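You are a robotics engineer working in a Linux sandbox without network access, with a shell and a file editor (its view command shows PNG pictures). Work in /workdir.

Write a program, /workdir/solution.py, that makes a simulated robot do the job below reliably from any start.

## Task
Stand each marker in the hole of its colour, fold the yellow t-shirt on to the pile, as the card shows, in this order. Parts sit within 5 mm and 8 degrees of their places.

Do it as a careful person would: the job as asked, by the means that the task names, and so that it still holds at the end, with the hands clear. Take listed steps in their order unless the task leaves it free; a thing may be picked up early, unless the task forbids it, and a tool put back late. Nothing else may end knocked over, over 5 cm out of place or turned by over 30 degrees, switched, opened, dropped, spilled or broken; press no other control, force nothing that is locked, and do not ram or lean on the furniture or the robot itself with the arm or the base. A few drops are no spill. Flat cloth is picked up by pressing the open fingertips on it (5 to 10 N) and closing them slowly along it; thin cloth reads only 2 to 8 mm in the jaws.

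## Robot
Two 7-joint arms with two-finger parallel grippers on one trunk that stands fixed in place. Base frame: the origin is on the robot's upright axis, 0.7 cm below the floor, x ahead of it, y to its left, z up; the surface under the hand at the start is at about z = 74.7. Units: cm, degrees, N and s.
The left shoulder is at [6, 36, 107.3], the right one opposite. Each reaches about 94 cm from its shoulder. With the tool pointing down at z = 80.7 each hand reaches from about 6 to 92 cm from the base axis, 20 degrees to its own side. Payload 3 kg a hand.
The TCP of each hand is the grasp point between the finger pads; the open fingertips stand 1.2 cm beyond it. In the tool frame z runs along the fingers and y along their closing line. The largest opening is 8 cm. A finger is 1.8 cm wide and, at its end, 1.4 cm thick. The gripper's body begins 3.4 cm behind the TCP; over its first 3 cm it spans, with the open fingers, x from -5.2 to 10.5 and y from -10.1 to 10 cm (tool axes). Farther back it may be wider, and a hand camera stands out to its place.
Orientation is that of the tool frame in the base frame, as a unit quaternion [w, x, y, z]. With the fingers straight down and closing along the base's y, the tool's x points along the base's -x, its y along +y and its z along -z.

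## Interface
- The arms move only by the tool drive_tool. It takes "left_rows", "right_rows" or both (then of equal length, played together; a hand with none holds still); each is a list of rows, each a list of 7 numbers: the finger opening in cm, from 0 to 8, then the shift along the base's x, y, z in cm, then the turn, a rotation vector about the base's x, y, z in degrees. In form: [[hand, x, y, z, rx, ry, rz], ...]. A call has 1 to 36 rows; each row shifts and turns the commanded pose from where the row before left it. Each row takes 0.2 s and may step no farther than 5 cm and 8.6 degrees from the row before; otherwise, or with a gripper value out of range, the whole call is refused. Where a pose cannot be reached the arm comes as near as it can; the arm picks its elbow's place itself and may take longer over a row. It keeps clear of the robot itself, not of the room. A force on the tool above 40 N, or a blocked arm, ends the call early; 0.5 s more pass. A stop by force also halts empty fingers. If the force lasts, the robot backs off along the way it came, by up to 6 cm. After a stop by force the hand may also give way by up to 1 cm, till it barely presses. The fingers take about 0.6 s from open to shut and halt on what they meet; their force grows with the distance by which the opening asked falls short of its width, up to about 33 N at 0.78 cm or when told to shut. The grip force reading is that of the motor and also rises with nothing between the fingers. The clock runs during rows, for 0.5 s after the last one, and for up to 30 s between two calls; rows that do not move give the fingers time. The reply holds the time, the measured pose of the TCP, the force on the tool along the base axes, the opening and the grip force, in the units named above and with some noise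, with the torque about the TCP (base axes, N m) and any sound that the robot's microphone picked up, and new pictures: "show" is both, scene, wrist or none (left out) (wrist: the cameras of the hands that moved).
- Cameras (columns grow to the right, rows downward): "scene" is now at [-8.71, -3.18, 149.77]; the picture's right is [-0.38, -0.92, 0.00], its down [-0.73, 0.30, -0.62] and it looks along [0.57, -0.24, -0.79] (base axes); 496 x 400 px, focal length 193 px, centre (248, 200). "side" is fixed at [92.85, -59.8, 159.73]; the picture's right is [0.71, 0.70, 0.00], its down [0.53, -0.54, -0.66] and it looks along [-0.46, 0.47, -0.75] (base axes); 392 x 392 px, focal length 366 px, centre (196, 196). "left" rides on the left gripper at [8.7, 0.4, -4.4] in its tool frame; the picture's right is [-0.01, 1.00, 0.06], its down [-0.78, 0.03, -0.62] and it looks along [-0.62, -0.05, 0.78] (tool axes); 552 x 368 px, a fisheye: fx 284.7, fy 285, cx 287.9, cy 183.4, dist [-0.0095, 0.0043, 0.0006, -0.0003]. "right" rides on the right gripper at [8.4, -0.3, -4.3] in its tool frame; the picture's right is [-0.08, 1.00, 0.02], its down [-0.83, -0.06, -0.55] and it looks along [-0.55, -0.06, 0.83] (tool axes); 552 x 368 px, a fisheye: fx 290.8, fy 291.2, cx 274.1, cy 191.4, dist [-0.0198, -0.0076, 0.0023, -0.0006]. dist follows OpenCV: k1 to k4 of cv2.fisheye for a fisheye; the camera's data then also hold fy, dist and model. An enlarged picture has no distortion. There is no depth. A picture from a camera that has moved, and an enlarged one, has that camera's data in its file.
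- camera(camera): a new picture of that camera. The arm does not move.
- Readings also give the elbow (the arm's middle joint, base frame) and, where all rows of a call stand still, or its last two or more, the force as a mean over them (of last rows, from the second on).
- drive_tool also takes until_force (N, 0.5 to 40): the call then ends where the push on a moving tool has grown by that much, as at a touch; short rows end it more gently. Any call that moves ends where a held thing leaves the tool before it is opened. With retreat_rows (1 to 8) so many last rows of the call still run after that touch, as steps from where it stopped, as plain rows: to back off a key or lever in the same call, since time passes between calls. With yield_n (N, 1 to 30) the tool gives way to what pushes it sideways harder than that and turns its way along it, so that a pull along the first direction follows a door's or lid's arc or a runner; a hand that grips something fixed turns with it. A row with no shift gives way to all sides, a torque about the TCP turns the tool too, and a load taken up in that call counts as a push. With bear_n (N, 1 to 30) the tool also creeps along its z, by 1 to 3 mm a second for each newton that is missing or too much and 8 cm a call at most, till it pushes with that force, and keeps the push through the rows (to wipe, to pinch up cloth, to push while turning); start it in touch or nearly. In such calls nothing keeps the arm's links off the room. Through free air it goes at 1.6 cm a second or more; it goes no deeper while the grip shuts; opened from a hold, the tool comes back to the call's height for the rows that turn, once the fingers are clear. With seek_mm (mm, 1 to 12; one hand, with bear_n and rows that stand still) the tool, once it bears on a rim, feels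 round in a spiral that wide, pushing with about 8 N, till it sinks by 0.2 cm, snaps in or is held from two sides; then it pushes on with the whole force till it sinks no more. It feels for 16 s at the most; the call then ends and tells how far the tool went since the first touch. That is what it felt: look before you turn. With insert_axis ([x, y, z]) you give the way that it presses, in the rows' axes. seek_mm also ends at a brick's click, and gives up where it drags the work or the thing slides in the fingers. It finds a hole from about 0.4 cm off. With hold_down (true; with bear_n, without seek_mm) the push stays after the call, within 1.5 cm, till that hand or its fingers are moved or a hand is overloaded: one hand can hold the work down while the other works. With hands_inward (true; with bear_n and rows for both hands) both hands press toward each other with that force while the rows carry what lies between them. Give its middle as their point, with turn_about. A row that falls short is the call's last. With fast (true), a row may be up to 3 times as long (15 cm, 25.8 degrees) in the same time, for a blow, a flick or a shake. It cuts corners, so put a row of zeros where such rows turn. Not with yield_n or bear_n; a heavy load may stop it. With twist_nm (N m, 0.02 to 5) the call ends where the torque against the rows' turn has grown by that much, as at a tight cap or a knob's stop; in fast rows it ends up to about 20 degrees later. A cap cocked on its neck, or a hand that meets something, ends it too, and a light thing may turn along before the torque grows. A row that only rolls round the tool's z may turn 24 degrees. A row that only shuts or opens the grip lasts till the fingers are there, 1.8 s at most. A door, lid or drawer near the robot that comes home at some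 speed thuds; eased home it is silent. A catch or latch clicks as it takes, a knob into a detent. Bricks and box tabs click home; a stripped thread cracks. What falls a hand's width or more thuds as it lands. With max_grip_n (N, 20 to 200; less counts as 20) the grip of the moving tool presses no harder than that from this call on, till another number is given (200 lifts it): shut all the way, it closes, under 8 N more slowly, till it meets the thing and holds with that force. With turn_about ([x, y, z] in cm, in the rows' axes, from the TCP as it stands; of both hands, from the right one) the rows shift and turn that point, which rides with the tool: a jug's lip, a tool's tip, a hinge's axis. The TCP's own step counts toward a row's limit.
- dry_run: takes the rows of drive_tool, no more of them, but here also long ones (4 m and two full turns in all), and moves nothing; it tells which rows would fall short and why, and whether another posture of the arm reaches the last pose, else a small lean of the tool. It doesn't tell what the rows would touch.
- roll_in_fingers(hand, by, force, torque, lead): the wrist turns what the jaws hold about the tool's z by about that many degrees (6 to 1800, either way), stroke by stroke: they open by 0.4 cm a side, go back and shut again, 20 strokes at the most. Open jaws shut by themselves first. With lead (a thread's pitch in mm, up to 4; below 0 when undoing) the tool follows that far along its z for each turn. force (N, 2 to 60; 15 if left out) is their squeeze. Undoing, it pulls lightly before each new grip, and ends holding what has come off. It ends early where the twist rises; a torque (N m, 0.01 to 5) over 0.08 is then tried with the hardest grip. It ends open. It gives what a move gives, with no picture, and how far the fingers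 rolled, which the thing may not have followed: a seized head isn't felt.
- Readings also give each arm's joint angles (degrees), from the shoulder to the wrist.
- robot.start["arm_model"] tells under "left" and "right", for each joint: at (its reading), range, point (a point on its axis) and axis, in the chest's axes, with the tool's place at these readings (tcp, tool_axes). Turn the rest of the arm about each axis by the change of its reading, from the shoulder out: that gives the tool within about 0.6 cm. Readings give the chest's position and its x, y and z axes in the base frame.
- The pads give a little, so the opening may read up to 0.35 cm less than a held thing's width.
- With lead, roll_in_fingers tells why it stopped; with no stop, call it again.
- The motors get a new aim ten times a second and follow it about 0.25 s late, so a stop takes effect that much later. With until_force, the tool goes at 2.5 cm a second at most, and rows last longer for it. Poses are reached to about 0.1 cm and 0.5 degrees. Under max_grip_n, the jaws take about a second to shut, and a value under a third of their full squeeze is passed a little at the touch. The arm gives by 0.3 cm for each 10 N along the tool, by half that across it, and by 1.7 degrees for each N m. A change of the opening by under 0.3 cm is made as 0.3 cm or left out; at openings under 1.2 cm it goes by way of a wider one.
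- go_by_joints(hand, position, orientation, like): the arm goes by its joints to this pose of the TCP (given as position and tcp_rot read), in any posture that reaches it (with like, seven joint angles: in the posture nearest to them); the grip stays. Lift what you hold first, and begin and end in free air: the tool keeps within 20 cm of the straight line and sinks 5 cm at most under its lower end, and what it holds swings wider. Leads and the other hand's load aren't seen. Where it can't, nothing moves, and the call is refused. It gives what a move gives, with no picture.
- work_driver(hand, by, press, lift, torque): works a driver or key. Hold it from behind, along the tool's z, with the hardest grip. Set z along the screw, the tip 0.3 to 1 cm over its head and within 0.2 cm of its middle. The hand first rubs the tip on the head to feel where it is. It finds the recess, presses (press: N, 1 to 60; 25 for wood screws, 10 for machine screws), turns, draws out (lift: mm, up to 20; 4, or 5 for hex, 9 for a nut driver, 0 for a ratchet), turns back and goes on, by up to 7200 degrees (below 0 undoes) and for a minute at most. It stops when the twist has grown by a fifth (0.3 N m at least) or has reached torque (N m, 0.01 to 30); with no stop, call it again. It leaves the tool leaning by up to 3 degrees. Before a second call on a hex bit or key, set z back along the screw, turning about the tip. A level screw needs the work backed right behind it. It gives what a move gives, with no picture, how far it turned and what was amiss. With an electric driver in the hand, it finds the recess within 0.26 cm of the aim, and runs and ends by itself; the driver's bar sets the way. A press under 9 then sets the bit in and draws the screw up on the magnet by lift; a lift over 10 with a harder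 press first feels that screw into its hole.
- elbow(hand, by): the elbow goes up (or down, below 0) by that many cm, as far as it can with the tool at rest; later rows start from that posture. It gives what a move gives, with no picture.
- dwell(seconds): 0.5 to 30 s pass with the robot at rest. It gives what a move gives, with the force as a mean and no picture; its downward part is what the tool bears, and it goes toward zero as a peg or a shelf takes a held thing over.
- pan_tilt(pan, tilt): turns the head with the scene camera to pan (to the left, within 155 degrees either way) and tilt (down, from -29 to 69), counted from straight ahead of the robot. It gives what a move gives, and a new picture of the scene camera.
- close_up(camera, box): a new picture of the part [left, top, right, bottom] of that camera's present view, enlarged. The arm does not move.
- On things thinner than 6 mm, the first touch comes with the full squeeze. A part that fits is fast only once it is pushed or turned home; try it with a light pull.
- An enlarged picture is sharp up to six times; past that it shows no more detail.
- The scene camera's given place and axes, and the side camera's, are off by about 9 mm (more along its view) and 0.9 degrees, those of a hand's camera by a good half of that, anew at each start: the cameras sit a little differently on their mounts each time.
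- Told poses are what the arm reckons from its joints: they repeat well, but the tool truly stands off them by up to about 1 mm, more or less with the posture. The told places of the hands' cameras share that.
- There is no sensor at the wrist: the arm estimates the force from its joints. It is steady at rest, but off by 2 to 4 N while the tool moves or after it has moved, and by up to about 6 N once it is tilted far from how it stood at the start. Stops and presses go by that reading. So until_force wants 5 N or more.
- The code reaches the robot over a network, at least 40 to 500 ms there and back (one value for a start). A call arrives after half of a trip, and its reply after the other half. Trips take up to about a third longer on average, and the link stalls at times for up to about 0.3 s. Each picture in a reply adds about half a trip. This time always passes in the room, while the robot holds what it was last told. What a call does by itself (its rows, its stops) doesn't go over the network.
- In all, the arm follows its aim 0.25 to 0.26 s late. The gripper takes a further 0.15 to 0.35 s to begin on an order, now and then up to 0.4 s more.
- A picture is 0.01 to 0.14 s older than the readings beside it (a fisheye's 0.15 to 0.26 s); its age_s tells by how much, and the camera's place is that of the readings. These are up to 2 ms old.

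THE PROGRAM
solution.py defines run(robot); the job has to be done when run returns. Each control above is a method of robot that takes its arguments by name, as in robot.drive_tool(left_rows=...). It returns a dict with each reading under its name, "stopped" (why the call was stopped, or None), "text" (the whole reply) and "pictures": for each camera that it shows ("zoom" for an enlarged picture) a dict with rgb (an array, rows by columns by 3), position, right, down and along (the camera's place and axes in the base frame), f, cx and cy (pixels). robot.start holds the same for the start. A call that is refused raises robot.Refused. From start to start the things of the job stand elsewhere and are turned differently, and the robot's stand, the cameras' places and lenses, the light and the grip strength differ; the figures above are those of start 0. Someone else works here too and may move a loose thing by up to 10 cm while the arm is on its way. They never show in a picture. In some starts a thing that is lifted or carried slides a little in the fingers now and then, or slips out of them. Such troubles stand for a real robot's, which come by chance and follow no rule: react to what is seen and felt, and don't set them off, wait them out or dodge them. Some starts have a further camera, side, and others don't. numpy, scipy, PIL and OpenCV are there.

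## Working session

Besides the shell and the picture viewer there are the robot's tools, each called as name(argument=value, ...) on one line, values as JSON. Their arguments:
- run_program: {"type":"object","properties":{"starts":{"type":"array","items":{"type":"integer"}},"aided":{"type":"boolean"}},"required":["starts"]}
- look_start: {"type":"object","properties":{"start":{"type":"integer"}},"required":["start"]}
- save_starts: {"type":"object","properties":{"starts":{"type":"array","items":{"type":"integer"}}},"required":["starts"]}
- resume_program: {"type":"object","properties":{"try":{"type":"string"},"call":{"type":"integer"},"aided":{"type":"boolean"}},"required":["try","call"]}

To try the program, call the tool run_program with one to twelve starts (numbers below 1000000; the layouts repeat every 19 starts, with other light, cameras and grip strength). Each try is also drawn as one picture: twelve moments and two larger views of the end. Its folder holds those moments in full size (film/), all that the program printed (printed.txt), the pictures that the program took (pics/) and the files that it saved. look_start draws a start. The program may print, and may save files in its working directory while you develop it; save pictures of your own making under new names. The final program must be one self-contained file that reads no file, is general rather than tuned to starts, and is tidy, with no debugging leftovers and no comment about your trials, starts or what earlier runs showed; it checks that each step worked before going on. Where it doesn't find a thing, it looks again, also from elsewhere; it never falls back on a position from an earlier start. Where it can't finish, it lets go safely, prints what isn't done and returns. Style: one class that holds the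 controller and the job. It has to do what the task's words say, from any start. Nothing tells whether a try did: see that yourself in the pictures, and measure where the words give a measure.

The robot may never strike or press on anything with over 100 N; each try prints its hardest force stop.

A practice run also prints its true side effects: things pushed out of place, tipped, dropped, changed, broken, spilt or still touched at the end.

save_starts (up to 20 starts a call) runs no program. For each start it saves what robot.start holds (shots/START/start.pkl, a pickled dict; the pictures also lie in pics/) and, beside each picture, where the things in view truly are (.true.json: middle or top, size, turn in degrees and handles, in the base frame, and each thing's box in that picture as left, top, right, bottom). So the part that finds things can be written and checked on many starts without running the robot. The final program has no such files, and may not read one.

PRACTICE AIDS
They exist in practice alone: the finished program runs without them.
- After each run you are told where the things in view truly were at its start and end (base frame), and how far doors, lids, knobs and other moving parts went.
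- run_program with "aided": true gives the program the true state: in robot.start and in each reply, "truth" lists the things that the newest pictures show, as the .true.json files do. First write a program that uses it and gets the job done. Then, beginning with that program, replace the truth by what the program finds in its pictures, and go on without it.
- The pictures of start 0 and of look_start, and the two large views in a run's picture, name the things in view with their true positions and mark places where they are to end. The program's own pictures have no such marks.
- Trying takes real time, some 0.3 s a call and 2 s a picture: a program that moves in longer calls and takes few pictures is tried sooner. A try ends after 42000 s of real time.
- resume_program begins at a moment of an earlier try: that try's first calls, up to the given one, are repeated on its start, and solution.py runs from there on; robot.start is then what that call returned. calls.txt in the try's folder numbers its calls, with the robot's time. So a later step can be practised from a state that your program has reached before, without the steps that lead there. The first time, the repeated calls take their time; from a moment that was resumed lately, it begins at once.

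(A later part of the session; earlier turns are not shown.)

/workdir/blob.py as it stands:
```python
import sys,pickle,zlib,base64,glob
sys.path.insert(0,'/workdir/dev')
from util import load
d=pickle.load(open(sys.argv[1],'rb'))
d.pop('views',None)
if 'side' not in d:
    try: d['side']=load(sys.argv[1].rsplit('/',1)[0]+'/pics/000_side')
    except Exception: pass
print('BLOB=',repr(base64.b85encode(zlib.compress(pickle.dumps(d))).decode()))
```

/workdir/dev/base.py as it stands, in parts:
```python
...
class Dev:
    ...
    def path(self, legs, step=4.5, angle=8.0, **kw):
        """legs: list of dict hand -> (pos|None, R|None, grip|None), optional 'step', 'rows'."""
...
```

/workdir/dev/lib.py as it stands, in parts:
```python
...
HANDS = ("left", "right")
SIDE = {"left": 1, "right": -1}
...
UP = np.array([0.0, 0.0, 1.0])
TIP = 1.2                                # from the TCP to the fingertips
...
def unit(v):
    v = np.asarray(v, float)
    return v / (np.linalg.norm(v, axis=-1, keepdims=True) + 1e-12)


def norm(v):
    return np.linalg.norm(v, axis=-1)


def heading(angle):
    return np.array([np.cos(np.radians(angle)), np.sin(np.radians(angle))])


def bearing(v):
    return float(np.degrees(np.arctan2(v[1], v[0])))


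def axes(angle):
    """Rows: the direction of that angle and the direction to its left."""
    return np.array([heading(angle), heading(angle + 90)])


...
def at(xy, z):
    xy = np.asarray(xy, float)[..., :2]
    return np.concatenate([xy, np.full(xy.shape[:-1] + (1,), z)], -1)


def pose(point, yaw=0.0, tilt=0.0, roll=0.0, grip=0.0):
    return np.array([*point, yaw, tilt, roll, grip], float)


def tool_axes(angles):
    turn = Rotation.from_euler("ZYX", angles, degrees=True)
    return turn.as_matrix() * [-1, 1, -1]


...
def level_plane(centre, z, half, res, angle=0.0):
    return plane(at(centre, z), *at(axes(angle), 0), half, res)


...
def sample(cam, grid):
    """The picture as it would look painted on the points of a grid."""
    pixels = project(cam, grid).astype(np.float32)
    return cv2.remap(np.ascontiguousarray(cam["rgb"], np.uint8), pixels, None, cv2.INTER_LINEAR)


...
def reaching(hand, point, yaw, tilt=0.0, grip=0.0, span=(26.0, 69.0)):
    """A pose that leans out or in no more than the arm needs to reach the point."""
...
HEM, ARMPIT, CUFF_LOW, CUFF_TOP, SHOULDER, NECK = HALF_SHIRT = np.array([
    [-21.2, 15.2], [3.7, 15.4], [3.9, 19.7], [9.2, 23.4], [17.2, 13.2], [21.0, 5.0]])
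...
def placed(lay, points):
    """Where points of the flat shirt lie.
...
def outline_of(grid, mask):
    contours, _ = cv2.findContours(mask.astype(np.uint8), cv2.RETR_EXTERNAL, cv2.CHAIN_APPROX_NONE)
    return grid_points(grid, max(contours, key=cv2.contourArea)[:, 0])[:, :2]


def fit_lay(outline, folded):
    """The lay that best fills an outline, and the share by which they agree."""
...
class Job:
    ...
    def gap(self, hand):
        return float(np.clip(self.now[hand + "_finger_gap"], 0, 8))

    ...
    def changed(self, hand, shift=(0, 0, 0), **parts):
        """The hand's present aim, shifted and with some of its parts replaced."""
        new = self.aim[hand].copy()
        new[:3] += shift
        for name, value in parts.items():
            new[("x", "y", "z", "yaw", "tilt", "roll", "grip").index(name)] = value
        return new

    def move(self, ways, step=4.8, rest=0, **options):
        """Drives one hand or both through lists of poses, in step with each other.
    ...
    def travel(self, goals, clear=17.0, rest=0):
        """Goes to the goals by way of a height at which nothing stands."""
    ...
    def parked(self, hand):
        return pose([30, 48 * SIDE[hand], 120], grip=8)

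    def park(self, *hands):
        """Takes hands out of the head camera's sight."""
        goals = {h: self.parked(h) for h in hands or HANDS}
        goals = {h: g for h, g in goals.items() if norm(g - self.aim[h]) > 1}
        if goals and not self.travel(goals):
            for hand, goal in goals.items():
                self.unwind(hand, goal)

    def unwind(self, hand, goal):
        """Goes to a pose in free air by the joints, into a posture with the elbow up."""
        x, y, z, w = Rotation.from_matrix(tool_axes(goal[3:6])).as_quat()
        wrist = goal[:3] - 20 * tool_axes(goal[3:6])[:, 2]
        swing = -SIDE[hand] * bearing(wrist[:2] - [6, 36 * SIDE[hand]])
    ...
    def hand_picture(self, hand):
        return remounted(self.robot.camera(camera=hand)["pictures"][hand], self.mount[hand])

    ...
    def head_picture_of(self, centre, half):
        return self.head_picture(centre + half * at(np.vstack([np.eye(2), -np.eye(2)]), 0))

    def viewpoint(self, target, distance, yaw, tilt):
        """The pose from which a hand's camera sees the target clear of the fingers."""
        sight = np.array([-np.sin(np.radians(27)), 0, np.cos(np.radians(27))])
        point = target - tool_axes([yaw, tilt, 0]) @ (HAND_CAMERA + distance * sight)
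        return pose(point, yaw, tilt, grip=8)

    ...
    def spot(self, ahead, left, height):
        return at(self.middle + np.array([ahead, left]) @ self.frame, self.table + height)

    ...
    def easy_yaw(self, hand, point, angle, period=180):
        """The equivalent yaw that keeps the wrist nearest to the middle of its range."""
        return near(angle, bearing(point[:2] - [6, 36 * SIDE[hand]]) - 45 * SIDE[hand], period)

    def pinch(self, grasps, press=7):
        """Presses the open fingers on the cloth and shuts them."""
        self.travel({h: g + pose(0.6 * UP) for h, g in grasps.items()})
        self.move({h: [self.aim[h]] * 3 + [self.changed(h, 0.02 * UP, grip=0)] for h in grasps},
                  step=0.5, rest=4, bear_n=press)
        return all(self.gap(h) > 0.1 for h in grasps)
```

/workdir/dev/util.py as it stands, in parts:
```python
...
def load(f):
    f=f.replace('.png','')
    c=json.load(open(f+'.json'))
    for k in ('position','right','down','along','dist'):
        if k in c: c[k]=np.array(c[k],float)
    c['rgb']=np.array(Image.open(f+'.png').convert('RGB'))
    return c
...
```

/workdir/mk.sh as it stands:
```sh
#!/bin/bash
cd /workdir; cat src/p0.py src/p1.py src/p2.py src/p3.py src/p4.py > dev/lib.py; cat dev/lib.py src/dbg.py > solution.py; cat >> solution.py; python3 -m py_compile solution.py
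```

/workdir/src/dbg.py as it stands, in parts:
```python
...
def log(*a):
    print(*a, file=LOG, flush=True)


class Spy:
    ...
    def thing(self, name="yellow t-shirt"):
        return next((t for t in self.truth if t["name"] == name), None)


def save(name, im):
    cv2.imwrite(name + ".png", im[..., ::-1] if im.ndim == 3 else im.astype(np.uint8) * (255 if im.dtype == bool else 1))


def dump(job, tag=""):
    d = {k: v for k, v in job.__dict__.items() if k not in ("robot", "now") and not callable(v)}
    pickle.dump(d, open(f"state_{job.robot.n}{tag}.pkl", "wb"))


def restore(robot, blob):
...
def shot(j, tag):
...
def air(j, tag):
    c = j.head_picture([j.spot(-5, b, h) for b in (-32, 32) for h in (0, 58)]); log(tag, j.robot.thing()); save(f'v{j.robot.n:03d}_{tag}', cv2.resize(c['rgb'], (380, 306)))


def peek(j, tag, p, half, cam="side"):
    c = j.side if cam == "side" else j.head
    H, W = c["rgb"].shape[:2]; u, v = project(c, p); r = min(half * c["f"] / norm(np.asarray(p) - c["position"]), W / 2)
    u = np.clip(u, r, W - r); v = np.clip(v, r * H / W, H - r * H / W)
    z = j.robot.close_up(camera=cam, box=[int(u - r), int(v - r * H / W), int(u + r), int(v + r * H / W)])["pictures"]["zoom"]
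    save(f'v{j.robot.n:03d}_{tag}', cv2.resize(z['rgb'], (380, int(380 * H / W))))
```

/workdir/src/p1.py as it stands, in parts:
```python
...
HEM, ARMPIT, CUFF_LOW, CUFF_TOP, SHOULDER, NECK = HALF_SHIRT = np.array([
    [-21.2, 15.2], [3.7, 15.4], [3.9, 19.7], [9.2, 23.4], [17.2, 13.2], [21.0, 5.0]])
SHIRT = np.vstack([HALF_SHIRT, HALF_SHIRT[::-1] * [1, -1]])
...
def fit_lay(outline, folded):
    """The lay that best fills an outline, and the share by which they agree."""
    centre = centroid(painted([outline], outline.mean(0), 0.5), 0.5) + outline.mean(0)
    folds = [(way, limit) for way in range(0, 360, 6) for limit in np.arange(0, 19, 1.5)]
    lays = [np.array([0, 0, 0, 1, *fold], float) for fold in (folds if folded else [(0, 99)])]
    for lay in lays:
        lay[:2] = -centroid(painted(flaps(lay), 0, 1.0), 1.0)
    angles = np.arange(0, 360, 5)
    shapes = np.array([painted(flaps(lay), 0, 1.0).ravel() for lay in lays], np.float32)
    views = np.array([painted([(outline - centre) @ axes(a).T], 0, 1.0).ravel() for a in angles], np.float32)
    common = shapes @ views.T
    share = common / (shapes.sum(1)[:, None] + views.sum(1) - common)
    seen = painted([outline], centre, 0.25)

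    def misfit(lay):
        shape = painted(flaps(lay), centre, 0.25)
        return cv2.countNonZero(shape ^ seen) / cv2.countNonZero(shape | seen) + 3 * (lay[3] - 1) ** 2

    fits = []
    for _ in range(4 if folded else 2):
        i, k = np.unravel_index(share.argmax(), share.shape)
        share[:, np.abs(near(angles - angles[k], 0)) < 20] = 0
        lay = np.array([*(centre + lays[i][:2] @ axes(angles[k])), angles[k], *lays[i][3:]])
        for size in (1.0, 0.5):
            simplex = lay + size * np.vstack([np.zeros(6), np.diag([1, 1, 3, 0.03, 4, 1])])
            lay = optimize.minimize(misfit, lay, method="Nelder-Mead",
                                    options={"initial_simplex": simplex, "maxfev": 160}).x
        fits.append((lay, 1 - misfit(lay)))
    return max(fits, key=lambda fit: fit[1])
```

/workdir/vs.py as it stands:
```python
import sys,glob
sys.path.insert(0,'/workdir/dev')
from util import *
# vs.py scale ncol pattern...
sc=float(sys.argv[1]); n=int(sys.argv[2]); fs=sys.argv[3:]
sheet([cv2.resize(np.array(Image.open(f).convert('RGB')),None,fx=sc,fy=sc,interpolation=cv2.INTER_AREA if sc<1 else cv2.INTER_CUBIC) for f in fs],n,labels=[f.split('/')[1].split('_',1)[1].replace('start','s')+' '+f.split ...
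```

```bash
cd /workdir; grep -v close_up runs/012_start17/log.txt | cut -c1-250 | sed 's/ q\[[^]]*\]//g;s/<<module>//;s/<_run_code//'; python3 vs.py 1.15 4 runs/012_start17/v*.png
```

```text
#1 t=96.3 real=11 drive_tool travel<pinch<run l[65.01, 31.65, 75.35] F[-1.6, -0.2, 0.1] gap3.25 r[63.92, 7.51, 75.3] F[1.2, 0.1, 1.0] gap3.19 
#2 t=105.3 real=72 drive_tool pinch<run l[65.07, 31.62, 74.76] F[-1.3, -0.9, 6.7] gap0.22 r[63.99, 7.58, 74.86] F[1.8, 0.3, 6.9] gap0.47 
#3 t=109.6 real=102 drive_tool run l[80.39, 28.24, 119.04] F[-0.5, 0.7, -0.1] gap0.22 r[77.66, 4.14, 118.91] F[1.5, 2.4, 0.1] gap0.43 
hang {'name': 'yellow t-shirt', 'centre': [76.4, 16.0, 96.8], 'corners': [[74.0, 33.2, 85.2], [71.1, 0.8, 83.5], [78.6, -0.6, 85.7], [81.3, 34.8, 87.3]], 'top_z': 119.4, 'own_corners': [[80.4, 3.0, 117.2], [82.2, 27.5, 116.0], [80.5, 34.6, 86.1], [77
#5 t=114.6 real=137 drive_tool run l[38.66, 32.98, 75.33] F[0.4, -2.0, 5.5] gap0.22 r[36.0, 8.93, 75.21] F[2.5, 0.9, 4.8] gap0.47 
#6 t=124.4 real=193 drive_tool run l[30.01, 47.94, 119.66] F[-0.8, -1.3, 0.0] gap8.0 r[29.91, -48.1, 119.49] F[1.0, 1.2, 0.3] gap7.97 
flat {'name': 'yellow t-shirt', 'centre': [56.3, 18.8, 73.9], 'corners': [[33.4, 8.9, 74.8], [63.6, -5.0, 75.2], [76.9, 23.5, 73.4], [37.7, 33.5, 74.6]], 'top_z': 77.6, 'own_corners': [[36.4, 7.6, 76.6], [40.6, 32.1, 75.0], [67.7, 41.8, 74.3], [64.5,
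[ 55.54  19.37 355.29   1.02 119.09  18.77] 0.9314965000271677
#8 t=128.8 real=201 drive_tool travel<pinch<fold l[64.38, 39.7, 75.18] F[-0.1, 2.7, -1.5] gap3.25 
#9 t=138.5 real=266 drive_tool pinch<fold<run l[64.51, 39.74, 74.77] F[-2.3, 1.2, 6.4] gap0.43 
#10 t=142.4 real=299 drive_tool fold<run l[62.42, 17.42, 75.65] F[-0.6, 1.3, 2.4] gap0.43 
#12 t=147.3 real=325 drive_tool fold<run l[29.81, 48.03, 119.58] F[-1.8, 0.9, 1.4] gap8.0 
fold {'name': 'yellow t-shirt', 'centre': [56.4, 16.1, 74.1], 'corners': [[33.9, 8.8, 75.2], [63.5, -5.0, 75.2], [77.7, 22.5, 73.4], [35.3, 29.3, 73.9]], 'top_z': 77.3, 'own_corners': [[36.4, 8.5, 76.6], [40.2, 26.5, 74.7], [64.1, 21.3, 74.9], [64.4,
#14 t=152.2 real=329 drive_tool travel<pinch<fold l[37.94, 35.45, 75.13] F[-0.8, 0.5, 1.4] gap3.19 
#15 t=155.5 real=332 drive_tool pinch<fold<run l[37.9, 35.48, 74.48] F[-2.0, -0.1, 9.4] gap0.0 
miss
#16 t=157.6 real=338 drive_tool fold<run l[37.23, 25.99, 75.76] F[0.0, 0.8, 2.3] gap0.0 
#18 t=163.3 real=361 drive_tool fold<run l[29.99, 47.95, 119.77] F[0.1, -0.2, -0.4] gap8.0 
fold {'name': 'yellow t-shirt', 'centre': [56.5, 16.0, 74.1], 'corners': [[34.0, 8.8, 75.2], [63.5, -5.0, 75.2], [77.7, 22.5, 73.4], [34.3, 28.2, 73.6]], 'top_z': 77.3, 'own_corners': [[36.5, 8.4, 76.6], [39.9, 25.2, 74.3], [64.1, 21.3, 74.9], [64.4,
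#20 t=168.0 real=369 drive_tool travel<pinch<fold r[35.5, 6.26, 75.02] F[1.0, 0.4, 0.0] gap3.19 
#21 t=172.1 real=407 drive_tool pinch<fold<run r[35.59, 6.31, 74.75] F[2.0, 0.6, 7.2] gap0.19 
#22 t=174.3 real=422 drive_tool fold<run r[36.36, 15.8, 75.66] F[0.8, 0.5, 1.8] gap0.19 
#24 t=180.2 real=448 drive_tool fold<run r[29.92, -48.15, 119.71] F[0.3, 0.4, 0.8] gap8.0 
fold {'name': 'yellow t-shirt', 'centre': [55.8, 16.6, 74.2], 'corners': [[32.8, 14.2, 73.8], [63.7, -1.2, 74.6], [77.6, 21.5, 73.4], [34.3, 29.1, 73.6]], 'top_z': 77.3, 'own_corners': [[35.9, 18.1, 76.7], [39.8, 25.9, 74.3], [63.9, 21.2, 74.9], [60.
#26 t=185.1 real=454 drive_tool travel<pinch<fold r[61.81, -2.01, 75.32] F[-0.3, 0.3, 0.9] gap3.19 
#27 t=193.4 real=510 drive_tool pinch<fold<run r[61.89, -2.08, 74.77] F[1.6, 0.1, 6.5] gap0.43 
#28 t=196.5 real=531 drive_tool fold<run r[63.0, 13.5, 80.47] F[0.0, 2.2, 1.5] gap0.43 
#30 t=199.2 real=544 drive_tool fold<run r[62.86, 13.34, 93.93] F[0.7, 0.9, 0.6] gap3.53 
fold {'name': 'yellow t-shirt', 'centre': [56.0, 17.9, 74.5], 'corners': [[34.3, 29.1, 73.6], [32.8, 14.2, 73.9], [73.5, 8.8, 74.1], [77.7, 21.4, 73.4]], 'top_z': 79.0, 'own_corners': [[36.3, 18.7, 76.4], [39.8, 25.9, 74.3], [63.9, 21.2, 75.0], [63.6
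```

View /workdir/tmp/a.png

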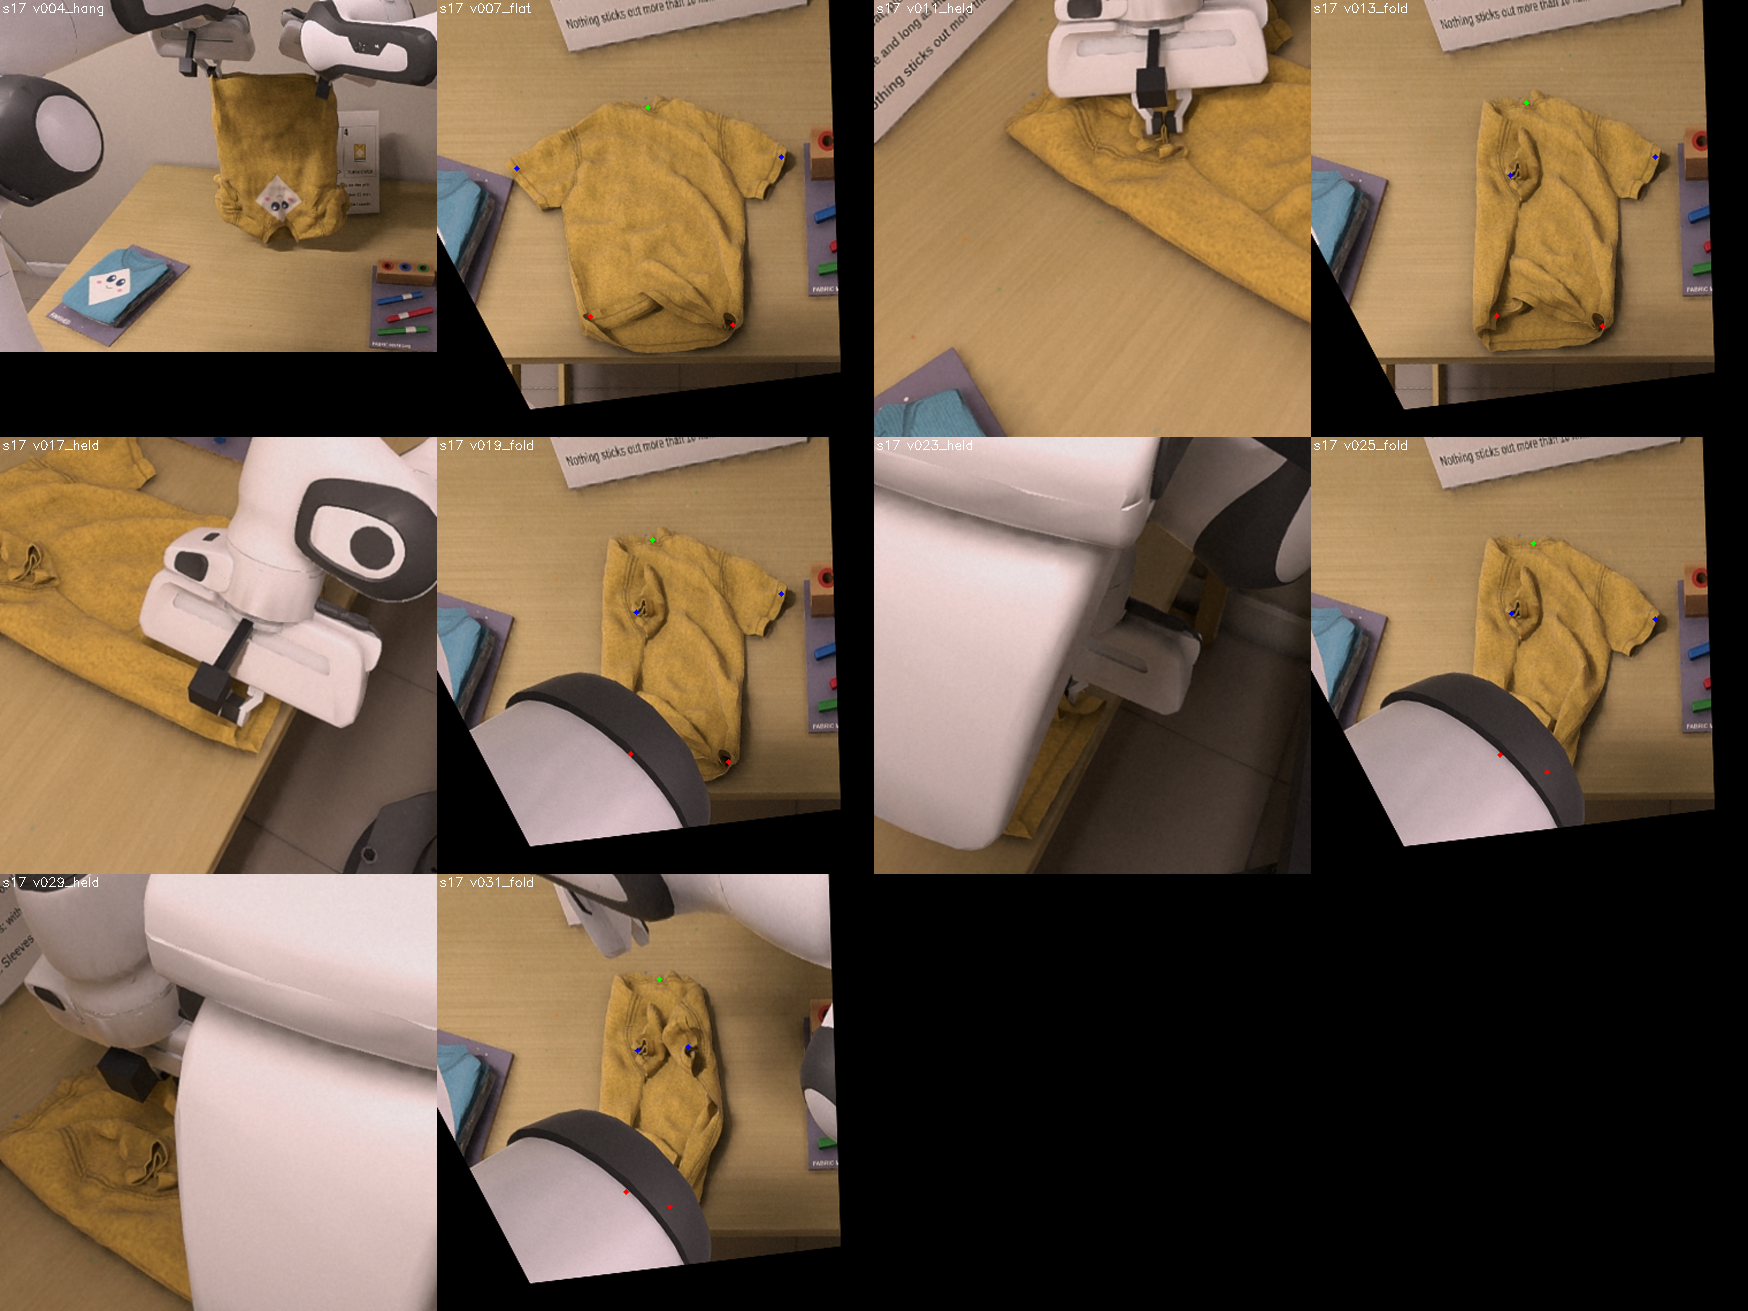

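```bash
cd /workdir && grep -E "^#(12|14|15|16|18|26|28|30) " runs/012_start17/log.txt | sed 's/F\[[^]]*\]//g;s/<<module>//;s/<_run_code//;s/real=.*drive_tool//'; for s in 0 3; do grep -E "^#(37|39|40) " runs/009_start$s/log.txt | sed 's/F\[[^]]*\]//g;s/<<module>//;s/<_run_code//;s/real=.*drive_tool//' | cut -c1-220; done; tail -22 runs/012_start17/calls.txt | cut -c1-200 | head -8; python3 - <<'E'
import json,glob
for s in range(19):
    for f in glob.glob(f'shots/{s}/pics/*.true.json'):
        T=[t for t in json.load(open(f))['things'] if 'folded' in t['name']]
        if T: print(s,[{k:v for k,v in t.items() if k in('corners','top_z','size')} for t in T]); break
E
```

```text
#12 t=147.3  fold<run l[29.81, 48.03, 119.58]  gap8.0 q[-1, -57, -16, 144, -13, 92, -10] 
#14 t=152.2  travel<pinch<fold l[37.94, 35.45, 75.13]  gap3.19 q[27, 21, -10, 159, 70, 4, -147] 
#15 t=155.5  pinch<fold<run l[37.9, 35.48, 74.48]  gap0.0 q[25, 22, -8, 157, 74, 3, -150] 
#16 t=157.6  fold<run l[37.23, 25.99, 75.76]  gap0.0 q[96, 38, -51, 158, 36, 18, -83] 
#18 t=163.3  fold<run l[29.99, 47.95, 119.77]  gap8.0 q[112, 61, -156, 143, 21, 96, -54] 
#26 t=185.1  travel<pinch<fold r[61.81, -2.01, 75.32]  gap3.19 q[47, 48, -16, 100, 20, 36, -66] 
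#28 t=196.5  fold<run r[63.0, 13.5, 80.47]  gap0.43 q[50, 80, -20, 28, 8, 87, -43] 
#30 t=199.2  fold<run r[62.86, 13.34, 93.93]  gap3.53 q[49, 67, -16, 31, 2, 96, -44] 
#37 t=78.1  run l[44.95, 16.22, 116.47]  gap0.16 q[47, -23, -17, 128, -7, 75, -57] r[49.73, -33.65, 116.35]  gap0.32 q[18, -23, -13, 128, -5, 74, -82] 
#39 t=82.8  run l[27.05, 14.14, 78.45]  gap0.16 q[54, 8, -4, 170, 17, 2, -55] r[31.74, -34.92, 78.39]  gap0.32 q[8, 8, 11, 174, 56, -2, -128] 
#40 t=88.3  run l[27.07, 14.14, 87.44]  gap2.97 q[60, -18, -19, 173, -14, 25, -35] r[31.93, -34.93, 85.14]  gap3.02 q[126, 79, -89, 174, 90, 79, -138] 
#37 t=84.5  run l[50.81, 16.42, 114.93]  gap0.31 q[60, -15, -33, 121, -9, 73, -60] r[48.51, -26.12, 115.1]  gap0.38 q[28, -23, -13, 130, -5, 72, -72] STOP stopped in row 13 (left hand): the force on the tool changed by a
#39 t=88.8  run l[32.95, 17.13, 77.49]  gap0.31 q[53, 14, -9, 164, 38, 3, -82] r[30.75, -24.63, 77.42]  gap0.38 q[22, 10, 11, 174, 31, -4, -87] 
#40 t=97.5  run l[30.06, 48.19, 119.9]  gap8.0 q[14, -60, -24, 142, -21, 95, 0] r[29.95, -48.01, 119.86]  gap7.98 q[97, 68, -150, 142, 29, 102, -65] 
51 142.4 s drive_tool
52 142.6 s close_up
53 147.3 s drive_tool
54 147.5 s close_up
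55 152.2 s drive_tool
56 155.5 s drive_tool
57 157.6 s drive_tool
58 157.7 s close_up
1 [{'corners': [[33.6, 18.1, 77.4], [40.5, 6.0, 77.4], [59.2, 14.2, 77.9], [49.9, 30.3, 78.0]], 'top_z': 78.3}, {'corners': [[33.7, 18.8, 75.6], [40.4, 6.6, 75.5], [59.1, 14.4, 76.0], [50.2, 30.6, 76.1]], 'top_z': 76.3}]
3 [{'corners': [[44.7, 25.6, 77.0], [63.3, 17.2, 77.5], [69.0, 34.9, 77.7], [49.0, 38.9, 77.0]], 'top_z': 78.0}, {'corners': [[45.0, 26.1, 75.2], [63.3, 17.4, 75.6], [69.5, 34.9, 75.7], [49.6, 39.3, 75.3]], 'top_z': 76.0}]
9 [{'corners': [[51.4, 24.4, 76.8], [70.4, 17.1, 77.3], [75.2, 35.1, 77.5], [54.9, 37.9, 76.8]], 'top_z': 77.8}, {'corners': [[51.7, 24.9, 75.0], [70.5, 17.2, 75.4], [75.6, 35.1, 75.5], [55.6, 38.3, 75.1]], 'top_z': 75.8}]
11 [{'corners': [[43.9, 16.3, 78.2], [62.1, 7.2, 78.7], [68.6, 24.6, 78.9], [48.7, 29.4, 78.2]], 'top_z': 79.2}, {'corners': [[44.3, 16.8, 76.3], [62.2, 7.3, 76.8], [69.0, 24.6, 76.9], [49.4, 29.7, 76.4]], 'top_z': 77.1}]
12 [{'corners': [[45.8, 25.1, 77.5], [48.8, 11.4, 77.4], [69.1, 13.6, 77.9], [65.1, 31.8, 78.1]], 'top_z': 78.4}, {'corners': [[46.2, 25.7, 75.7], [48.8, 12.0, 75.6], [69.0, 13.7, 76.0], [65.5, 31.9, 76.1]], 'top_z': 76.4}]
15 [{'corners': [[44.6, 24.5, 76.7], [45.6, 10.6, 76.7], [66.0, 9.9, 77.2], [64.7, 28.4, 77.4]], 'top_z': 77.7}, {'corners': [[45.1, 25.1, 74.9], [45.8, 11.2, 74.8], [66.0, 10.0, 75.3], [65.1, 28.5, 75.4]], 'top_z': 75.6}]
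```

```bash
cd /workdir && python3 - <<'E'
s=open('src/p4.py').read()
s=s.replace("step=0.5, rest=4, bear_n=press","step=0.4, rest=1, bear_n=press")
open('src/p4.py','w').write(s)
s=open('src/p2.py').read()
s=s.replace('''        if goals and not self.travel(goals):
            for hand, goal in goals.items():
                self.unwind(hand, goal)
''','''        if goals and not self.travel(goals):
            for hand, goal in goals.items():
                self.travel({hand: goal})
        for hand, goal in goals.items():
            twist = np.abs(self.now[hand + "_joint angles"])[[0, 2, 4]].max()
            if twist > 45 or norm(goal - self.aim[hand]) > 3:
                self.unwind(hand, goal)
''')
open('src/p2.py','w').write(s)
E
cat > lg.sh <<'E'
#!/bin/bash
grep -v -E "close_up|camera " $1/log.txt | sed -E "s/ q\[[^]]*\]//g;s/<<module>//;s/<_run_code//;s/drive_tool //;s/'name': 'yellow t-shirt', 'centre.*'top_z'//" | cut -c1-${2:-210}
E
chmod +x lg.sh
(python3 blob.py runs/009_start17/state_41.pkl; cat <<'E'
def run(robot):
    j=restore(robot,BLOB)
    H={'right':np.array([65.1,4.9]),'left':np.array([66.1,34.2])}
    G={}
    for h in HANDS:
        p=H[h]+[-2.0,-1.3*SIDE[h]]
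        G[h]=pose(at(p,j.table+TIP+.3),-90*SIDE[h],grip=2.4)
    j.pinch(G)
    if min(j.gap(h) for h in HANDS)<.1: return
    D=norm(G['left'][:2]-G['right'][:2])
    def both(a,z,d): return {h:reaching(h,j.spot(a,SIDE[h]*d/2,z),G[h][3]+j.table_angle) for h in HANDS}
    def way(*L): return {h:[l[h] for l in L] for h in HANDS}
    def away(*hs): j.move({k:[j.changed(k,grip=3.5),j.changed(k,18*UP,grip=3.5),j.parked(k)] for k in hs}); j.park()
    j.move(way(both(4,12,D),both(6,46,D),both(23,46,D+1)),rest=1)
    j.move(way(both(22,42,D+1),both(15,37,D+1),both(-15,7,D+1),both(-19,3,D+1)),step=3.5)
    away(*HANDS)
    g,m,t=shot(j,'flat'); dump(j)
    lay,s=fit_lay(outline_of(g,m),True); log(lay,s); lay[5]=99
    W=9.25
    def fold(h,p,closing,z=2.6):
        p=np.array(p,float); sd=np.sign(p[1]); d=abs(p[1])-W; q=np.array([p[0],sd*(W-d+.8)])
        a,b=placed(lay,p),placed(lay,q)
        yaw=j.easy_yaw(h,a,lay[2]+closing-90)
        if not j.pinch({h:pose(at(a,j.table+TIP+.3),yaw,grip=2.4)}): log('miss')
        top=max(.62*d+TIP+.5,z+.7)
        j.move({h:[reaching(h,at(a+f*(b-a),j.table+zz),yaw) for f,zz in((.05,2.7),(.35,top),(.65,top),(1,z))]},step=2.5)
        away(h)
        return shot(j,'fold')
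    e=unit(SHOULDER-CUFF_TOP); P=CUFF_TOP+2.2*e+1.3*unit(CUFF_LOW-CUFF_TOP)
    fold('left',P,bearing(e),3)
    g,m,t=fold('right',P*[1,-1],-bearing(e),3.8)
    peek(j,'strip',at(lay[:2],j.table),25)
    dump(j)
    F=axes(lay[2]); L=(g[m][:,:2]-lay[:2])@F.T; lo,hi=np.percentile(L[:,0],[1,99]); lo-=.3; hi+=.4
    y0,y1=np.percentile(L[(L[:,0]>lo+1.5)&(L[:,0]<lo+4),1],[1,99]); log(lo,hi,y0,y1)
    Y={'left':y1-1.8,'right':y0+1.8}; x0=lo+2.6; x1=hi-3.6; d=(x1-x0)/2
    def hp(x,z,grip=0): return {h:reaching(h,at(lay[:2]+[x,Y[h]]@F,j.table+z),lay[2]-90*SIDE[h],12,grip) for h in HANDS}
    log(hp(x0,1.5))
    if not j.pinch(hp(x0,1.8,3)): return
    j.move(way(*[hp(x0+f*2*d,z) for f,z in ((.03,3),(.35,.62*d+2),(.65,.62*d+2),(1,3.5))]),step=3)
    air(j,'hem')
    away(*HANDS)
    shot(j,'packet'); peek(j,'packet',at(lay[:2]+10*F[0],j.table),18); dump(j)
E
) | ./mk.sh; python3 -c "
import sys; sys.path.insert(0,'dev')
from lib import *
print(tool_axes([90,12,0]).round(2))"
```

```text
[[-0.   -1.   -0.  ]
 [-0.98  0.   -0.21]
 [ 0.21  0.   -0.98]]
```

```bash
cd /workdir && sed -i 's/lay\[2\]-90\*SIDE\[h\],12,grip/lay[2]-90*SIDE[h],-12,grip/' solution.py
```

```text
(no output)
```

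resume_program(try="runs/009_start17", call=41, aided=true)

```text
start 17: the program ran to its end; ended at 174 s after 20 calls; force stops 0; side effects: none; picture: runs/013_start17/film.png
truly, at the start (base frame, cm): fabric marker middle [48.6, -16.5, 74.6], turned -164.0 degrees; fabric marker middle [53.7, -14.5, 74.6], turned 14.0 degrees; fabric marker middle [43.9, -14.2, 74.6], turned 5.0 degrees; yellow t-shirt middle [53.7, 24.0, 76.4], its own corners (two of the hem, then the upper outer ends) [[61.6, 23.6, 73.4], [54.4, 23.5, 73.4], [49.9, 34.3, 73.4], [58.3, 15.7, 73.4]], the middle of its top edge [45.6, 27.1, 73.8], 20% lying open; marker stand middle [61.5, -16.3, 76.0], turned -95.0 degrees; marker board middle [52.4, -15.6, 73.6], turned -95.0 degrees; tea towel middle [64.3, -58.1, 75.0], its own corners [[52.2, -61.0, 73.4], [61.5, -57.1, 73.4], [71.3, -65.1, 73.4], [62.7, -47.5, 73.4]], 24% lying open
truly, at the end (base frame, cm): fabric marker middle [48.6, -16.5, 74.6], turned -164.0 degrees; fabric marker middle [53.7, -14.5, 74.6], turned 14.0 degrees; fabric marker middle [43.9, -14.2, 74.6], turned 5.0 degrees; yellow t-shirt middle [57.1, 19.2, 74.3], its own corners (two of the hem, then the upper outer ends) [[35.1, 13.9, 74.0], [40.2, 35.6, 73.9], [63.4, 17.5, 73.9], [67.0, 18.0, 76.1]], the middle of its top edge [76.8, 16.7, 73.6], 56% lying open; marker board middle [52.4, -15.6, 73.6], turned -95.0 degrees; marker stand middle [61.5, -16.3, 76.0], turned -95.0 degrees; folded t-shirt middle [57.2, 57.6, 76.8]; folded t-shirt middle [57.6, 57.7, 74.8]; shirt board middle [57.1, 58.0, 73.6], turned -114.0 degrees
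```

```bash
cd /workdir; ./lg.sh runs/013_start17; python3 vs.py 1.3 4 runs/013_start17/v*.png
```

```text
#1 t=95.7 real=8 travel<pinch<run l[64.11, 32.86, 75.39] F[-2.1, 0.2, -0.2] gap2.36 r[63.1, 6.12, 75.3] F[1.0, 1.0, 0.0] gap2.39 
#2 t=99.9 real=51 pinch<run l[64.21, 32.8, 74.75] F[-3.1, 0.1, 8.5] gap0.28 r[63.25, 6.22, 74.89] F[2.5, 0.1, 7.1] gap0.19 
#3 t=104.8 real=96 run l[82.52, 29.82, 118.94] F[-1.7, 0.7, -0.5] gap0.25 r[79.31, 2.16, 118.97] F[0.2, 1.5, 2.0] gap0.19 
#4 t=109.5 real=133 run l[40.85, 34.47, 75.99] F[-0.8, 0.4, 1.2] gap0.25 r[37.58, 6.86, 75.9] F[1.6, 1.9, 0.4] gap0.19 
#5 t=114.5 real=148 away<run l[29.9, 48.04, 119.58] F[-0.5, 0.4, -0.7] gap8.0 r[29.79, -48.09, 119.49] F[1.8, 0.6, 0.0] gap7.97 
flat {: 75.7, 'own_corners': [[34.9, 6.3, 75.2], [37.3, 35.9, 75.4], [67.9, 39.0, 73.4], [64.6, -4.6, 74.6]], 'lies_open': 0.93, 'neck': [76.9, 16.7, 74.0]}
[ 56.5   18.62 353.14   1.03 251.37  19.77] 0.9599169485938663
#7 t=119.8 real=160 travel<pinch<fold l[68.64, 38.78, 74.97] F[-1.5, 0.9, 0.2] gap2.39 
#8 t=127.9 real=207 pinch<fold<run l[68.67, 38.82, 74.8] F[-1.3, -1.3, 6.2] gap0.34 
#9 t=131.2 real=227 fold<run l[65.92, 15.76, 75.98] F[-2.5, 1.1, -1.1] gap0.31 
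#10 t=135.7 real=242 away<fold<run l[29.92, 47.85, 119.61] F[-1.5, -1.1, -0.1] gap8.0 
fold {: 78.8, 'own_corners': [[34.9, 6.3, 75.2], [40.2, 35.6, 73.9], [63.5, 16.8, 74.4], [64.6, -4.6, 74.6]], 'lies_open': 0.77, 'neck': [76.8, 16.7, 73.9]}
#12 t=141.1 real=249 travel<pinch<fold r[63.43, -3.89, 75.12] F[1.3, 0.5, 1.2] gap2.39 
#13 t=148.9 real=311 pinch<fold<run r[63.53, -3.83, 74.88] F[1.7, -0.2, 6.8] gap0.47 
#14 t=152.0 real=336 fold<run r[66.26, 19.07, 76.73] F[1.6, 0.4, 0.6] gap0.43 
#15 t=158.6 real=361 away<fold<run r[30.06, -48.08, 119.66] F[0.4, 2.1, 1.8] gap8.0 
fold {: 78.8, 'own_corners': [[35.1, 13.9, 74.0], [40.2, 35.6, 73.9], [63.4, 17.5, 73.9], [67.0, 18.0, 76.1]], 'lies_open': 0.56, 'neck': [76.8, 16.7, 73.6]}
-21.611518774211632 20.89032803636962 -9.747814420136754 13.65622492844894
{'left': array([ 39.04,  32.67,  74.85, 263.14, -12.  ,   0.  ,   0.  ]), 'right': array([ 36.68,  13.  ,  74.85, 443.14, -12.  ,  -0.  ,   0.  ])}
#18 t=168.4 real=369 travel<pinch<run l[35.46, 38.45, 101.07] F[0.7, 0.6, 2.5] gap4.8 r[34.17, -9.94, 101.11] F[1.0, -0.1, -0.6] gap4.9 
#19 t=170.4 real=370 travel<pinch<run l[36.05, 37.66, 99.38] F[0.9, 0.3, -0.9] gap4.5 r[34.68, -5.59, 98.95] F[0.9, -0.6, 0.0] gap4.59 
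#20 t=173.6 real=372 pinch<run l[35.88, 37.73, 98.56] F[-0.8, 0.9, 1.9] gap0.0 r[34.76, -5.68, 97.82] F[2.1, 0.5, 0.9] gap0.0 
```

View /workdir/tmp/a.png

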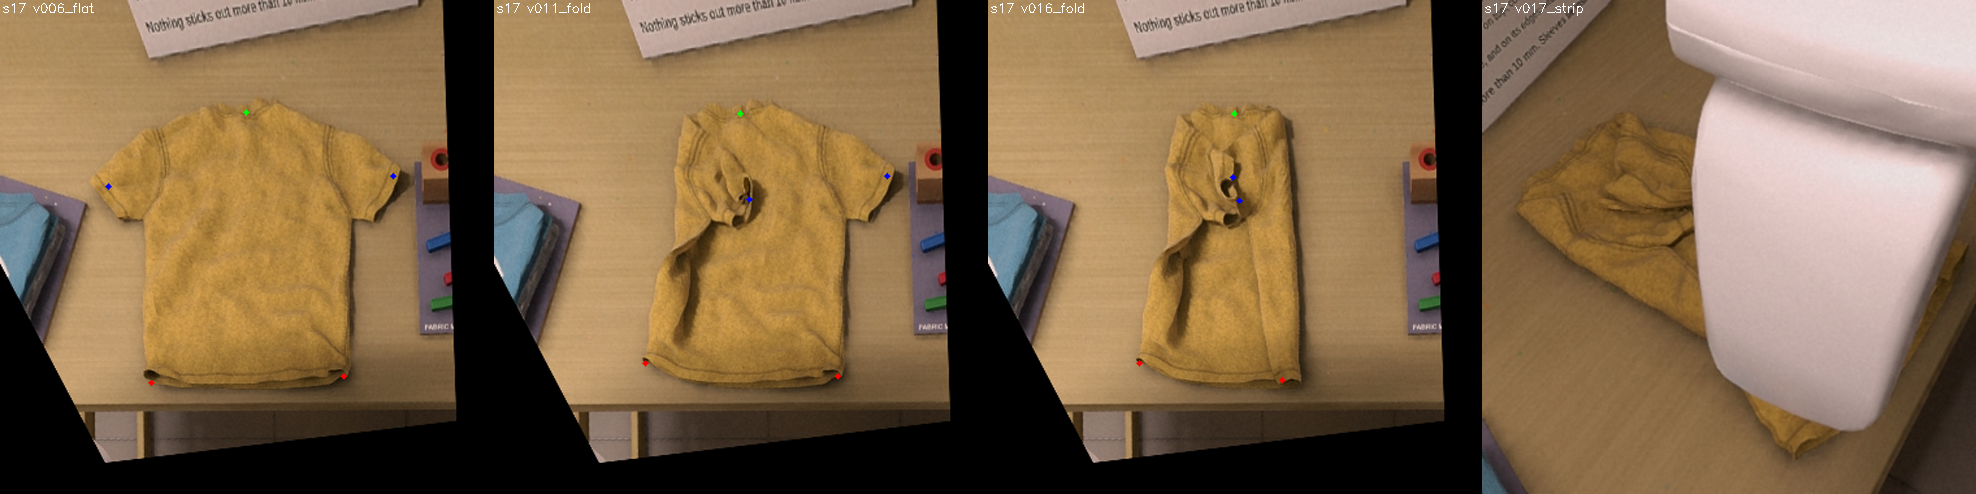

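```bash
cd /workdir && cat >> src/p1.py <<'E'


def corner_of(outline, lay, corner, side):
    """Where a corner of the shirt really is, given where the lay expects it."""
    i = int(norm(SHIRT - corner * [1, side]).argmin())
    outward = unit(unit(SHIRT[i] - SHIRT[i - 1]) + unit(SHIRT[i] - SHIRT[(i + 1) % len(SHIRT)]))
    expected, beyond = placed(lay, np.array([SHIRT[i], SHIRT[i] + 0.1 * outward]))
    score = outline @ unit(beyond - expected) - 2 * np.maximum(norm(outline - expected) - 4.5, 0)
    return outline[score > score.max() - 0.25].mean(0)
E
sed -i 's/    angles = np.arange(0, 360, 5)/    angles = np.arange(-180, 180, 5)/' src/p1.py
(python3 blob.py runs/013_start17/state_6.pkl; cat <<'E'
def run(robot):
    j=restore(robot,BLOB)
    def way(*L): return {h:[l[h] for l in L] for h in L[0]}
    def away(hs,d=(0,0)): j.move({k:[j.changed(k,grip=3.5),j.changed(k,at(d,0.1),grip=3.5),j.changed(k,at(d,18),grip=3.5),j.parked(k)] for k in hs},step=[3,1.5,4.8,4.8]); j.park()
    g,m,t=shot(j,'flat'); O=outline_of(g,m)
    lay,s=fit_lay(O,False); log(lay,s)
    W=9.25; F=axes(lay[2])
    def fold(h,a,closing,z,bias,arc=.85,sweep=3):
        p=(a-lay[:2])@F.T; sd=np.sign(p[1]); d=abs(p[1])-W; b=lay[:2]+np.array([p[0]+bias,sd*(W-d+.8)])@F
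        yaw=j.easy_yaw(h,a,closing-90)
        if not j.pinch({h:pose(at(a,j.table+TIP+.3),yaw,grip=2.8)}): log('miss')
        j.move({h:[reaching(h,at(a+f*(b-a),j.table+max(zz*arc*d+TIP,z*(f>.5))),yaw) for f,zz in((.04,.3),(.22,.8),(.5,1),(.78,.8),(.96,.3),(1,0))]},step=3)
        away([h],sweep*unit(b-a))
        return shot(j,'fold')
    lo,up=[corner_of(O,lay,c,1) for c in (CUFF_LOW,CUFF_TOP)]; inw=heading(bearing(up-lo)-90)
    g,m,t=fold('left',.6*lo+.4*up+2.2*inw,bearing(inw),2.6,2)
    lo,up=[corner_of(O,lay,c,-1) for c in (CUFF_LOW,CUFF_TOP)]
    g,m,t=fold('right',lo+[1.4,1.2]@F,lay[2]+90,3,0)
    air(j,'strip')
    for h in HANDS:
        c=corner_of(outline_of(g,m),lay,HEM,SIDE[h]); log(h,(c-lay[:2])@F.T)
        if abs((c-lay[:2])@F[1])>13: g,m,t=fold(h,c+[2.2,-1.2*SIDE[h]]@F,lay[2],2.2,-((c-lay[:2])@F[0]+21.2),.6,0)
    dump(j)
    L=(g[m][:,:2]-lay[:2])@F.T; lo,hi=np.percentile(L[:,0],[1,99]); lo-=.3; hi+=.4
    y0,y1=np.percentile(L[(L[:,0]>lo+1.5)&(L[:,0]<lo+4),1],[1,99]); log(lo,hi,y0,y1)
    Y={'left':y1-1.6,'right':y0+1.6}; x0=lo+2.8; x1=hi-4; d=(x1-x0)/2
    def hp(x,z,grip=0): return {h:reaching(h,at(lay[:2]+[x,Y[h]]@F,j.table+z),lay[2]-90*SIDE[h],-12,grip) for h in HANDS}
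    if not j.pinch(hp(x0,1.8,3)): return
    j.move(way(*[hp(x0+f*2*d,z) for f,z in ((.03,3),(.35,.62*d+2),(.65,.62*d+2),(1,3.2))]),step=3)
    air(j,'hem')
    away(HANDS,3*F[0])
    g,m,t=shot(j,'packet'); dump(j)
    L=(g[m][:,:2]-lay[:2])@F.T; lo,hi=np.percentile(L[:,0],[1,99]); ym=np.mean(np.percentile(L[L[:,0]<lo+6,1],[2,98]))
    h='left'; a=lay[:2]+[lo+.6,ym]@F
    if not j.pinch({h:pose(at(a,j.table+2.5),lay[2],grip=4.5)}): return
    j.move({h:[pose(at(a+F[0],j.table+4),lay[2]),pose(at(a+12*F[0],j.table+18),lay[2]),pose(at(a+14*F[0],j.table+29),lay[2])]},step=3,rest=1)
    save(f'v{j.robot.n:03d}_hang',j.head_picture_of(j.aim[h][:3]-12*UP,17)['rgb'])
    C=np.array([57.2,57.6]); u=heading(-24); top=77.8; yaw=-24-180
    def P(x,z): return reaching(h,at(C+x*u,top+z),yaw)
    j.move({h:P(12,25)},step=2,rest=1)
    save(f'v{j.robot.n:03d}_hang',j.head_picture_of(j.aim[h][:3]-12*UP,20)['rgb']); log(j.robot.thing())
    j.move({h:[P(12,21),P(6,18),P(-7,6),P(-9.5,2.5)]},step=2)
    away([h],-3*u)
    save(f'v{j.robot.n:03d}_end',j.head_picture_of(at(C,top),19)['rgb']); log(j.robot.truth)
    j.move({h:j.viewpoint(at(C,top),34,-24,25)},rest=3); save(f'v{j.robot.n:03d}_end',sample(j.hand_picture(h),level_plane(C,top+1,(17,17),.09,-24)))
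E
) | ./mk.sh
```

```text
(no output)
```

resume_program(try="runs/013_start17", call=47, aided=true)

```text
start 17: the program ran to its end; ended at 216 s after 29 calls; force stops 0; side effects: none; picture: runs/014_start17/film.png
truly, at the start (base frame, cm): fabric marker middle [48.6, -16.5, 74.6], turned -164.0 degrees; fabric marker middle [53.7, -14.5, 74.6], turned 14.0 degrees; fabric marker middle [43.9, -14.2, 74.6], turned 5.0 degrees; yellow t-shirt middle [53.7, 24.0, 76.4], its own corners (two of the hem, then the upper outer ends) [[61.6, 23.6, 73.4], [54.4, 23.5, 73.4], [49.9, 34.3, 73.4], [58.3, 15.7, 73.4]], the middle of its top edge [45.6, 27.1, 73.8], 20% lying open; marker stand middle [61.5, -16.3, 76.0], turned -95.0 degrees; marker board middle [52.4, -15.6, 73.6], turned -95.0 degrees; tea towel middle [64.3, -58.1, 75.0], its own corners [[52.2, -61.0, 73.4], [61.5, -57.1, 73.4], [71.3, -65.1, 73.4], [62.7, -47.5, 73.4]], 24% lying open
truly, at the end (base frame, cm): fabric marker middle [48.6, -16.5, 74.6], turned -164.0 degrees; fabric marker middle [53.7, -14.5, 74.6], turned 14.0 degrees; fabric marker middle [43.9, -14.2, 74.6], turned 5.0 degrees; yellow t-shirt middle [62.2, 55.7, 79.4], its own corners (two of the hem, then the upper outer ends) [[56.8, 53.4, 77.9], [58.0, 47.9, 77.9], [65.6, 45.6, 75.0], [70.6, 61.5, 74.0]], the middle of its top edge [71.5, 49.6, 75.2], 30% lying open; folded t-shirt middle [57.1, 57.7, 76.8]; folded t-shirt middle [57.5, 57.8, 74.8]; shirt board middle [57.1, 58.0, 73.6], turned -114.0 degrees
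```

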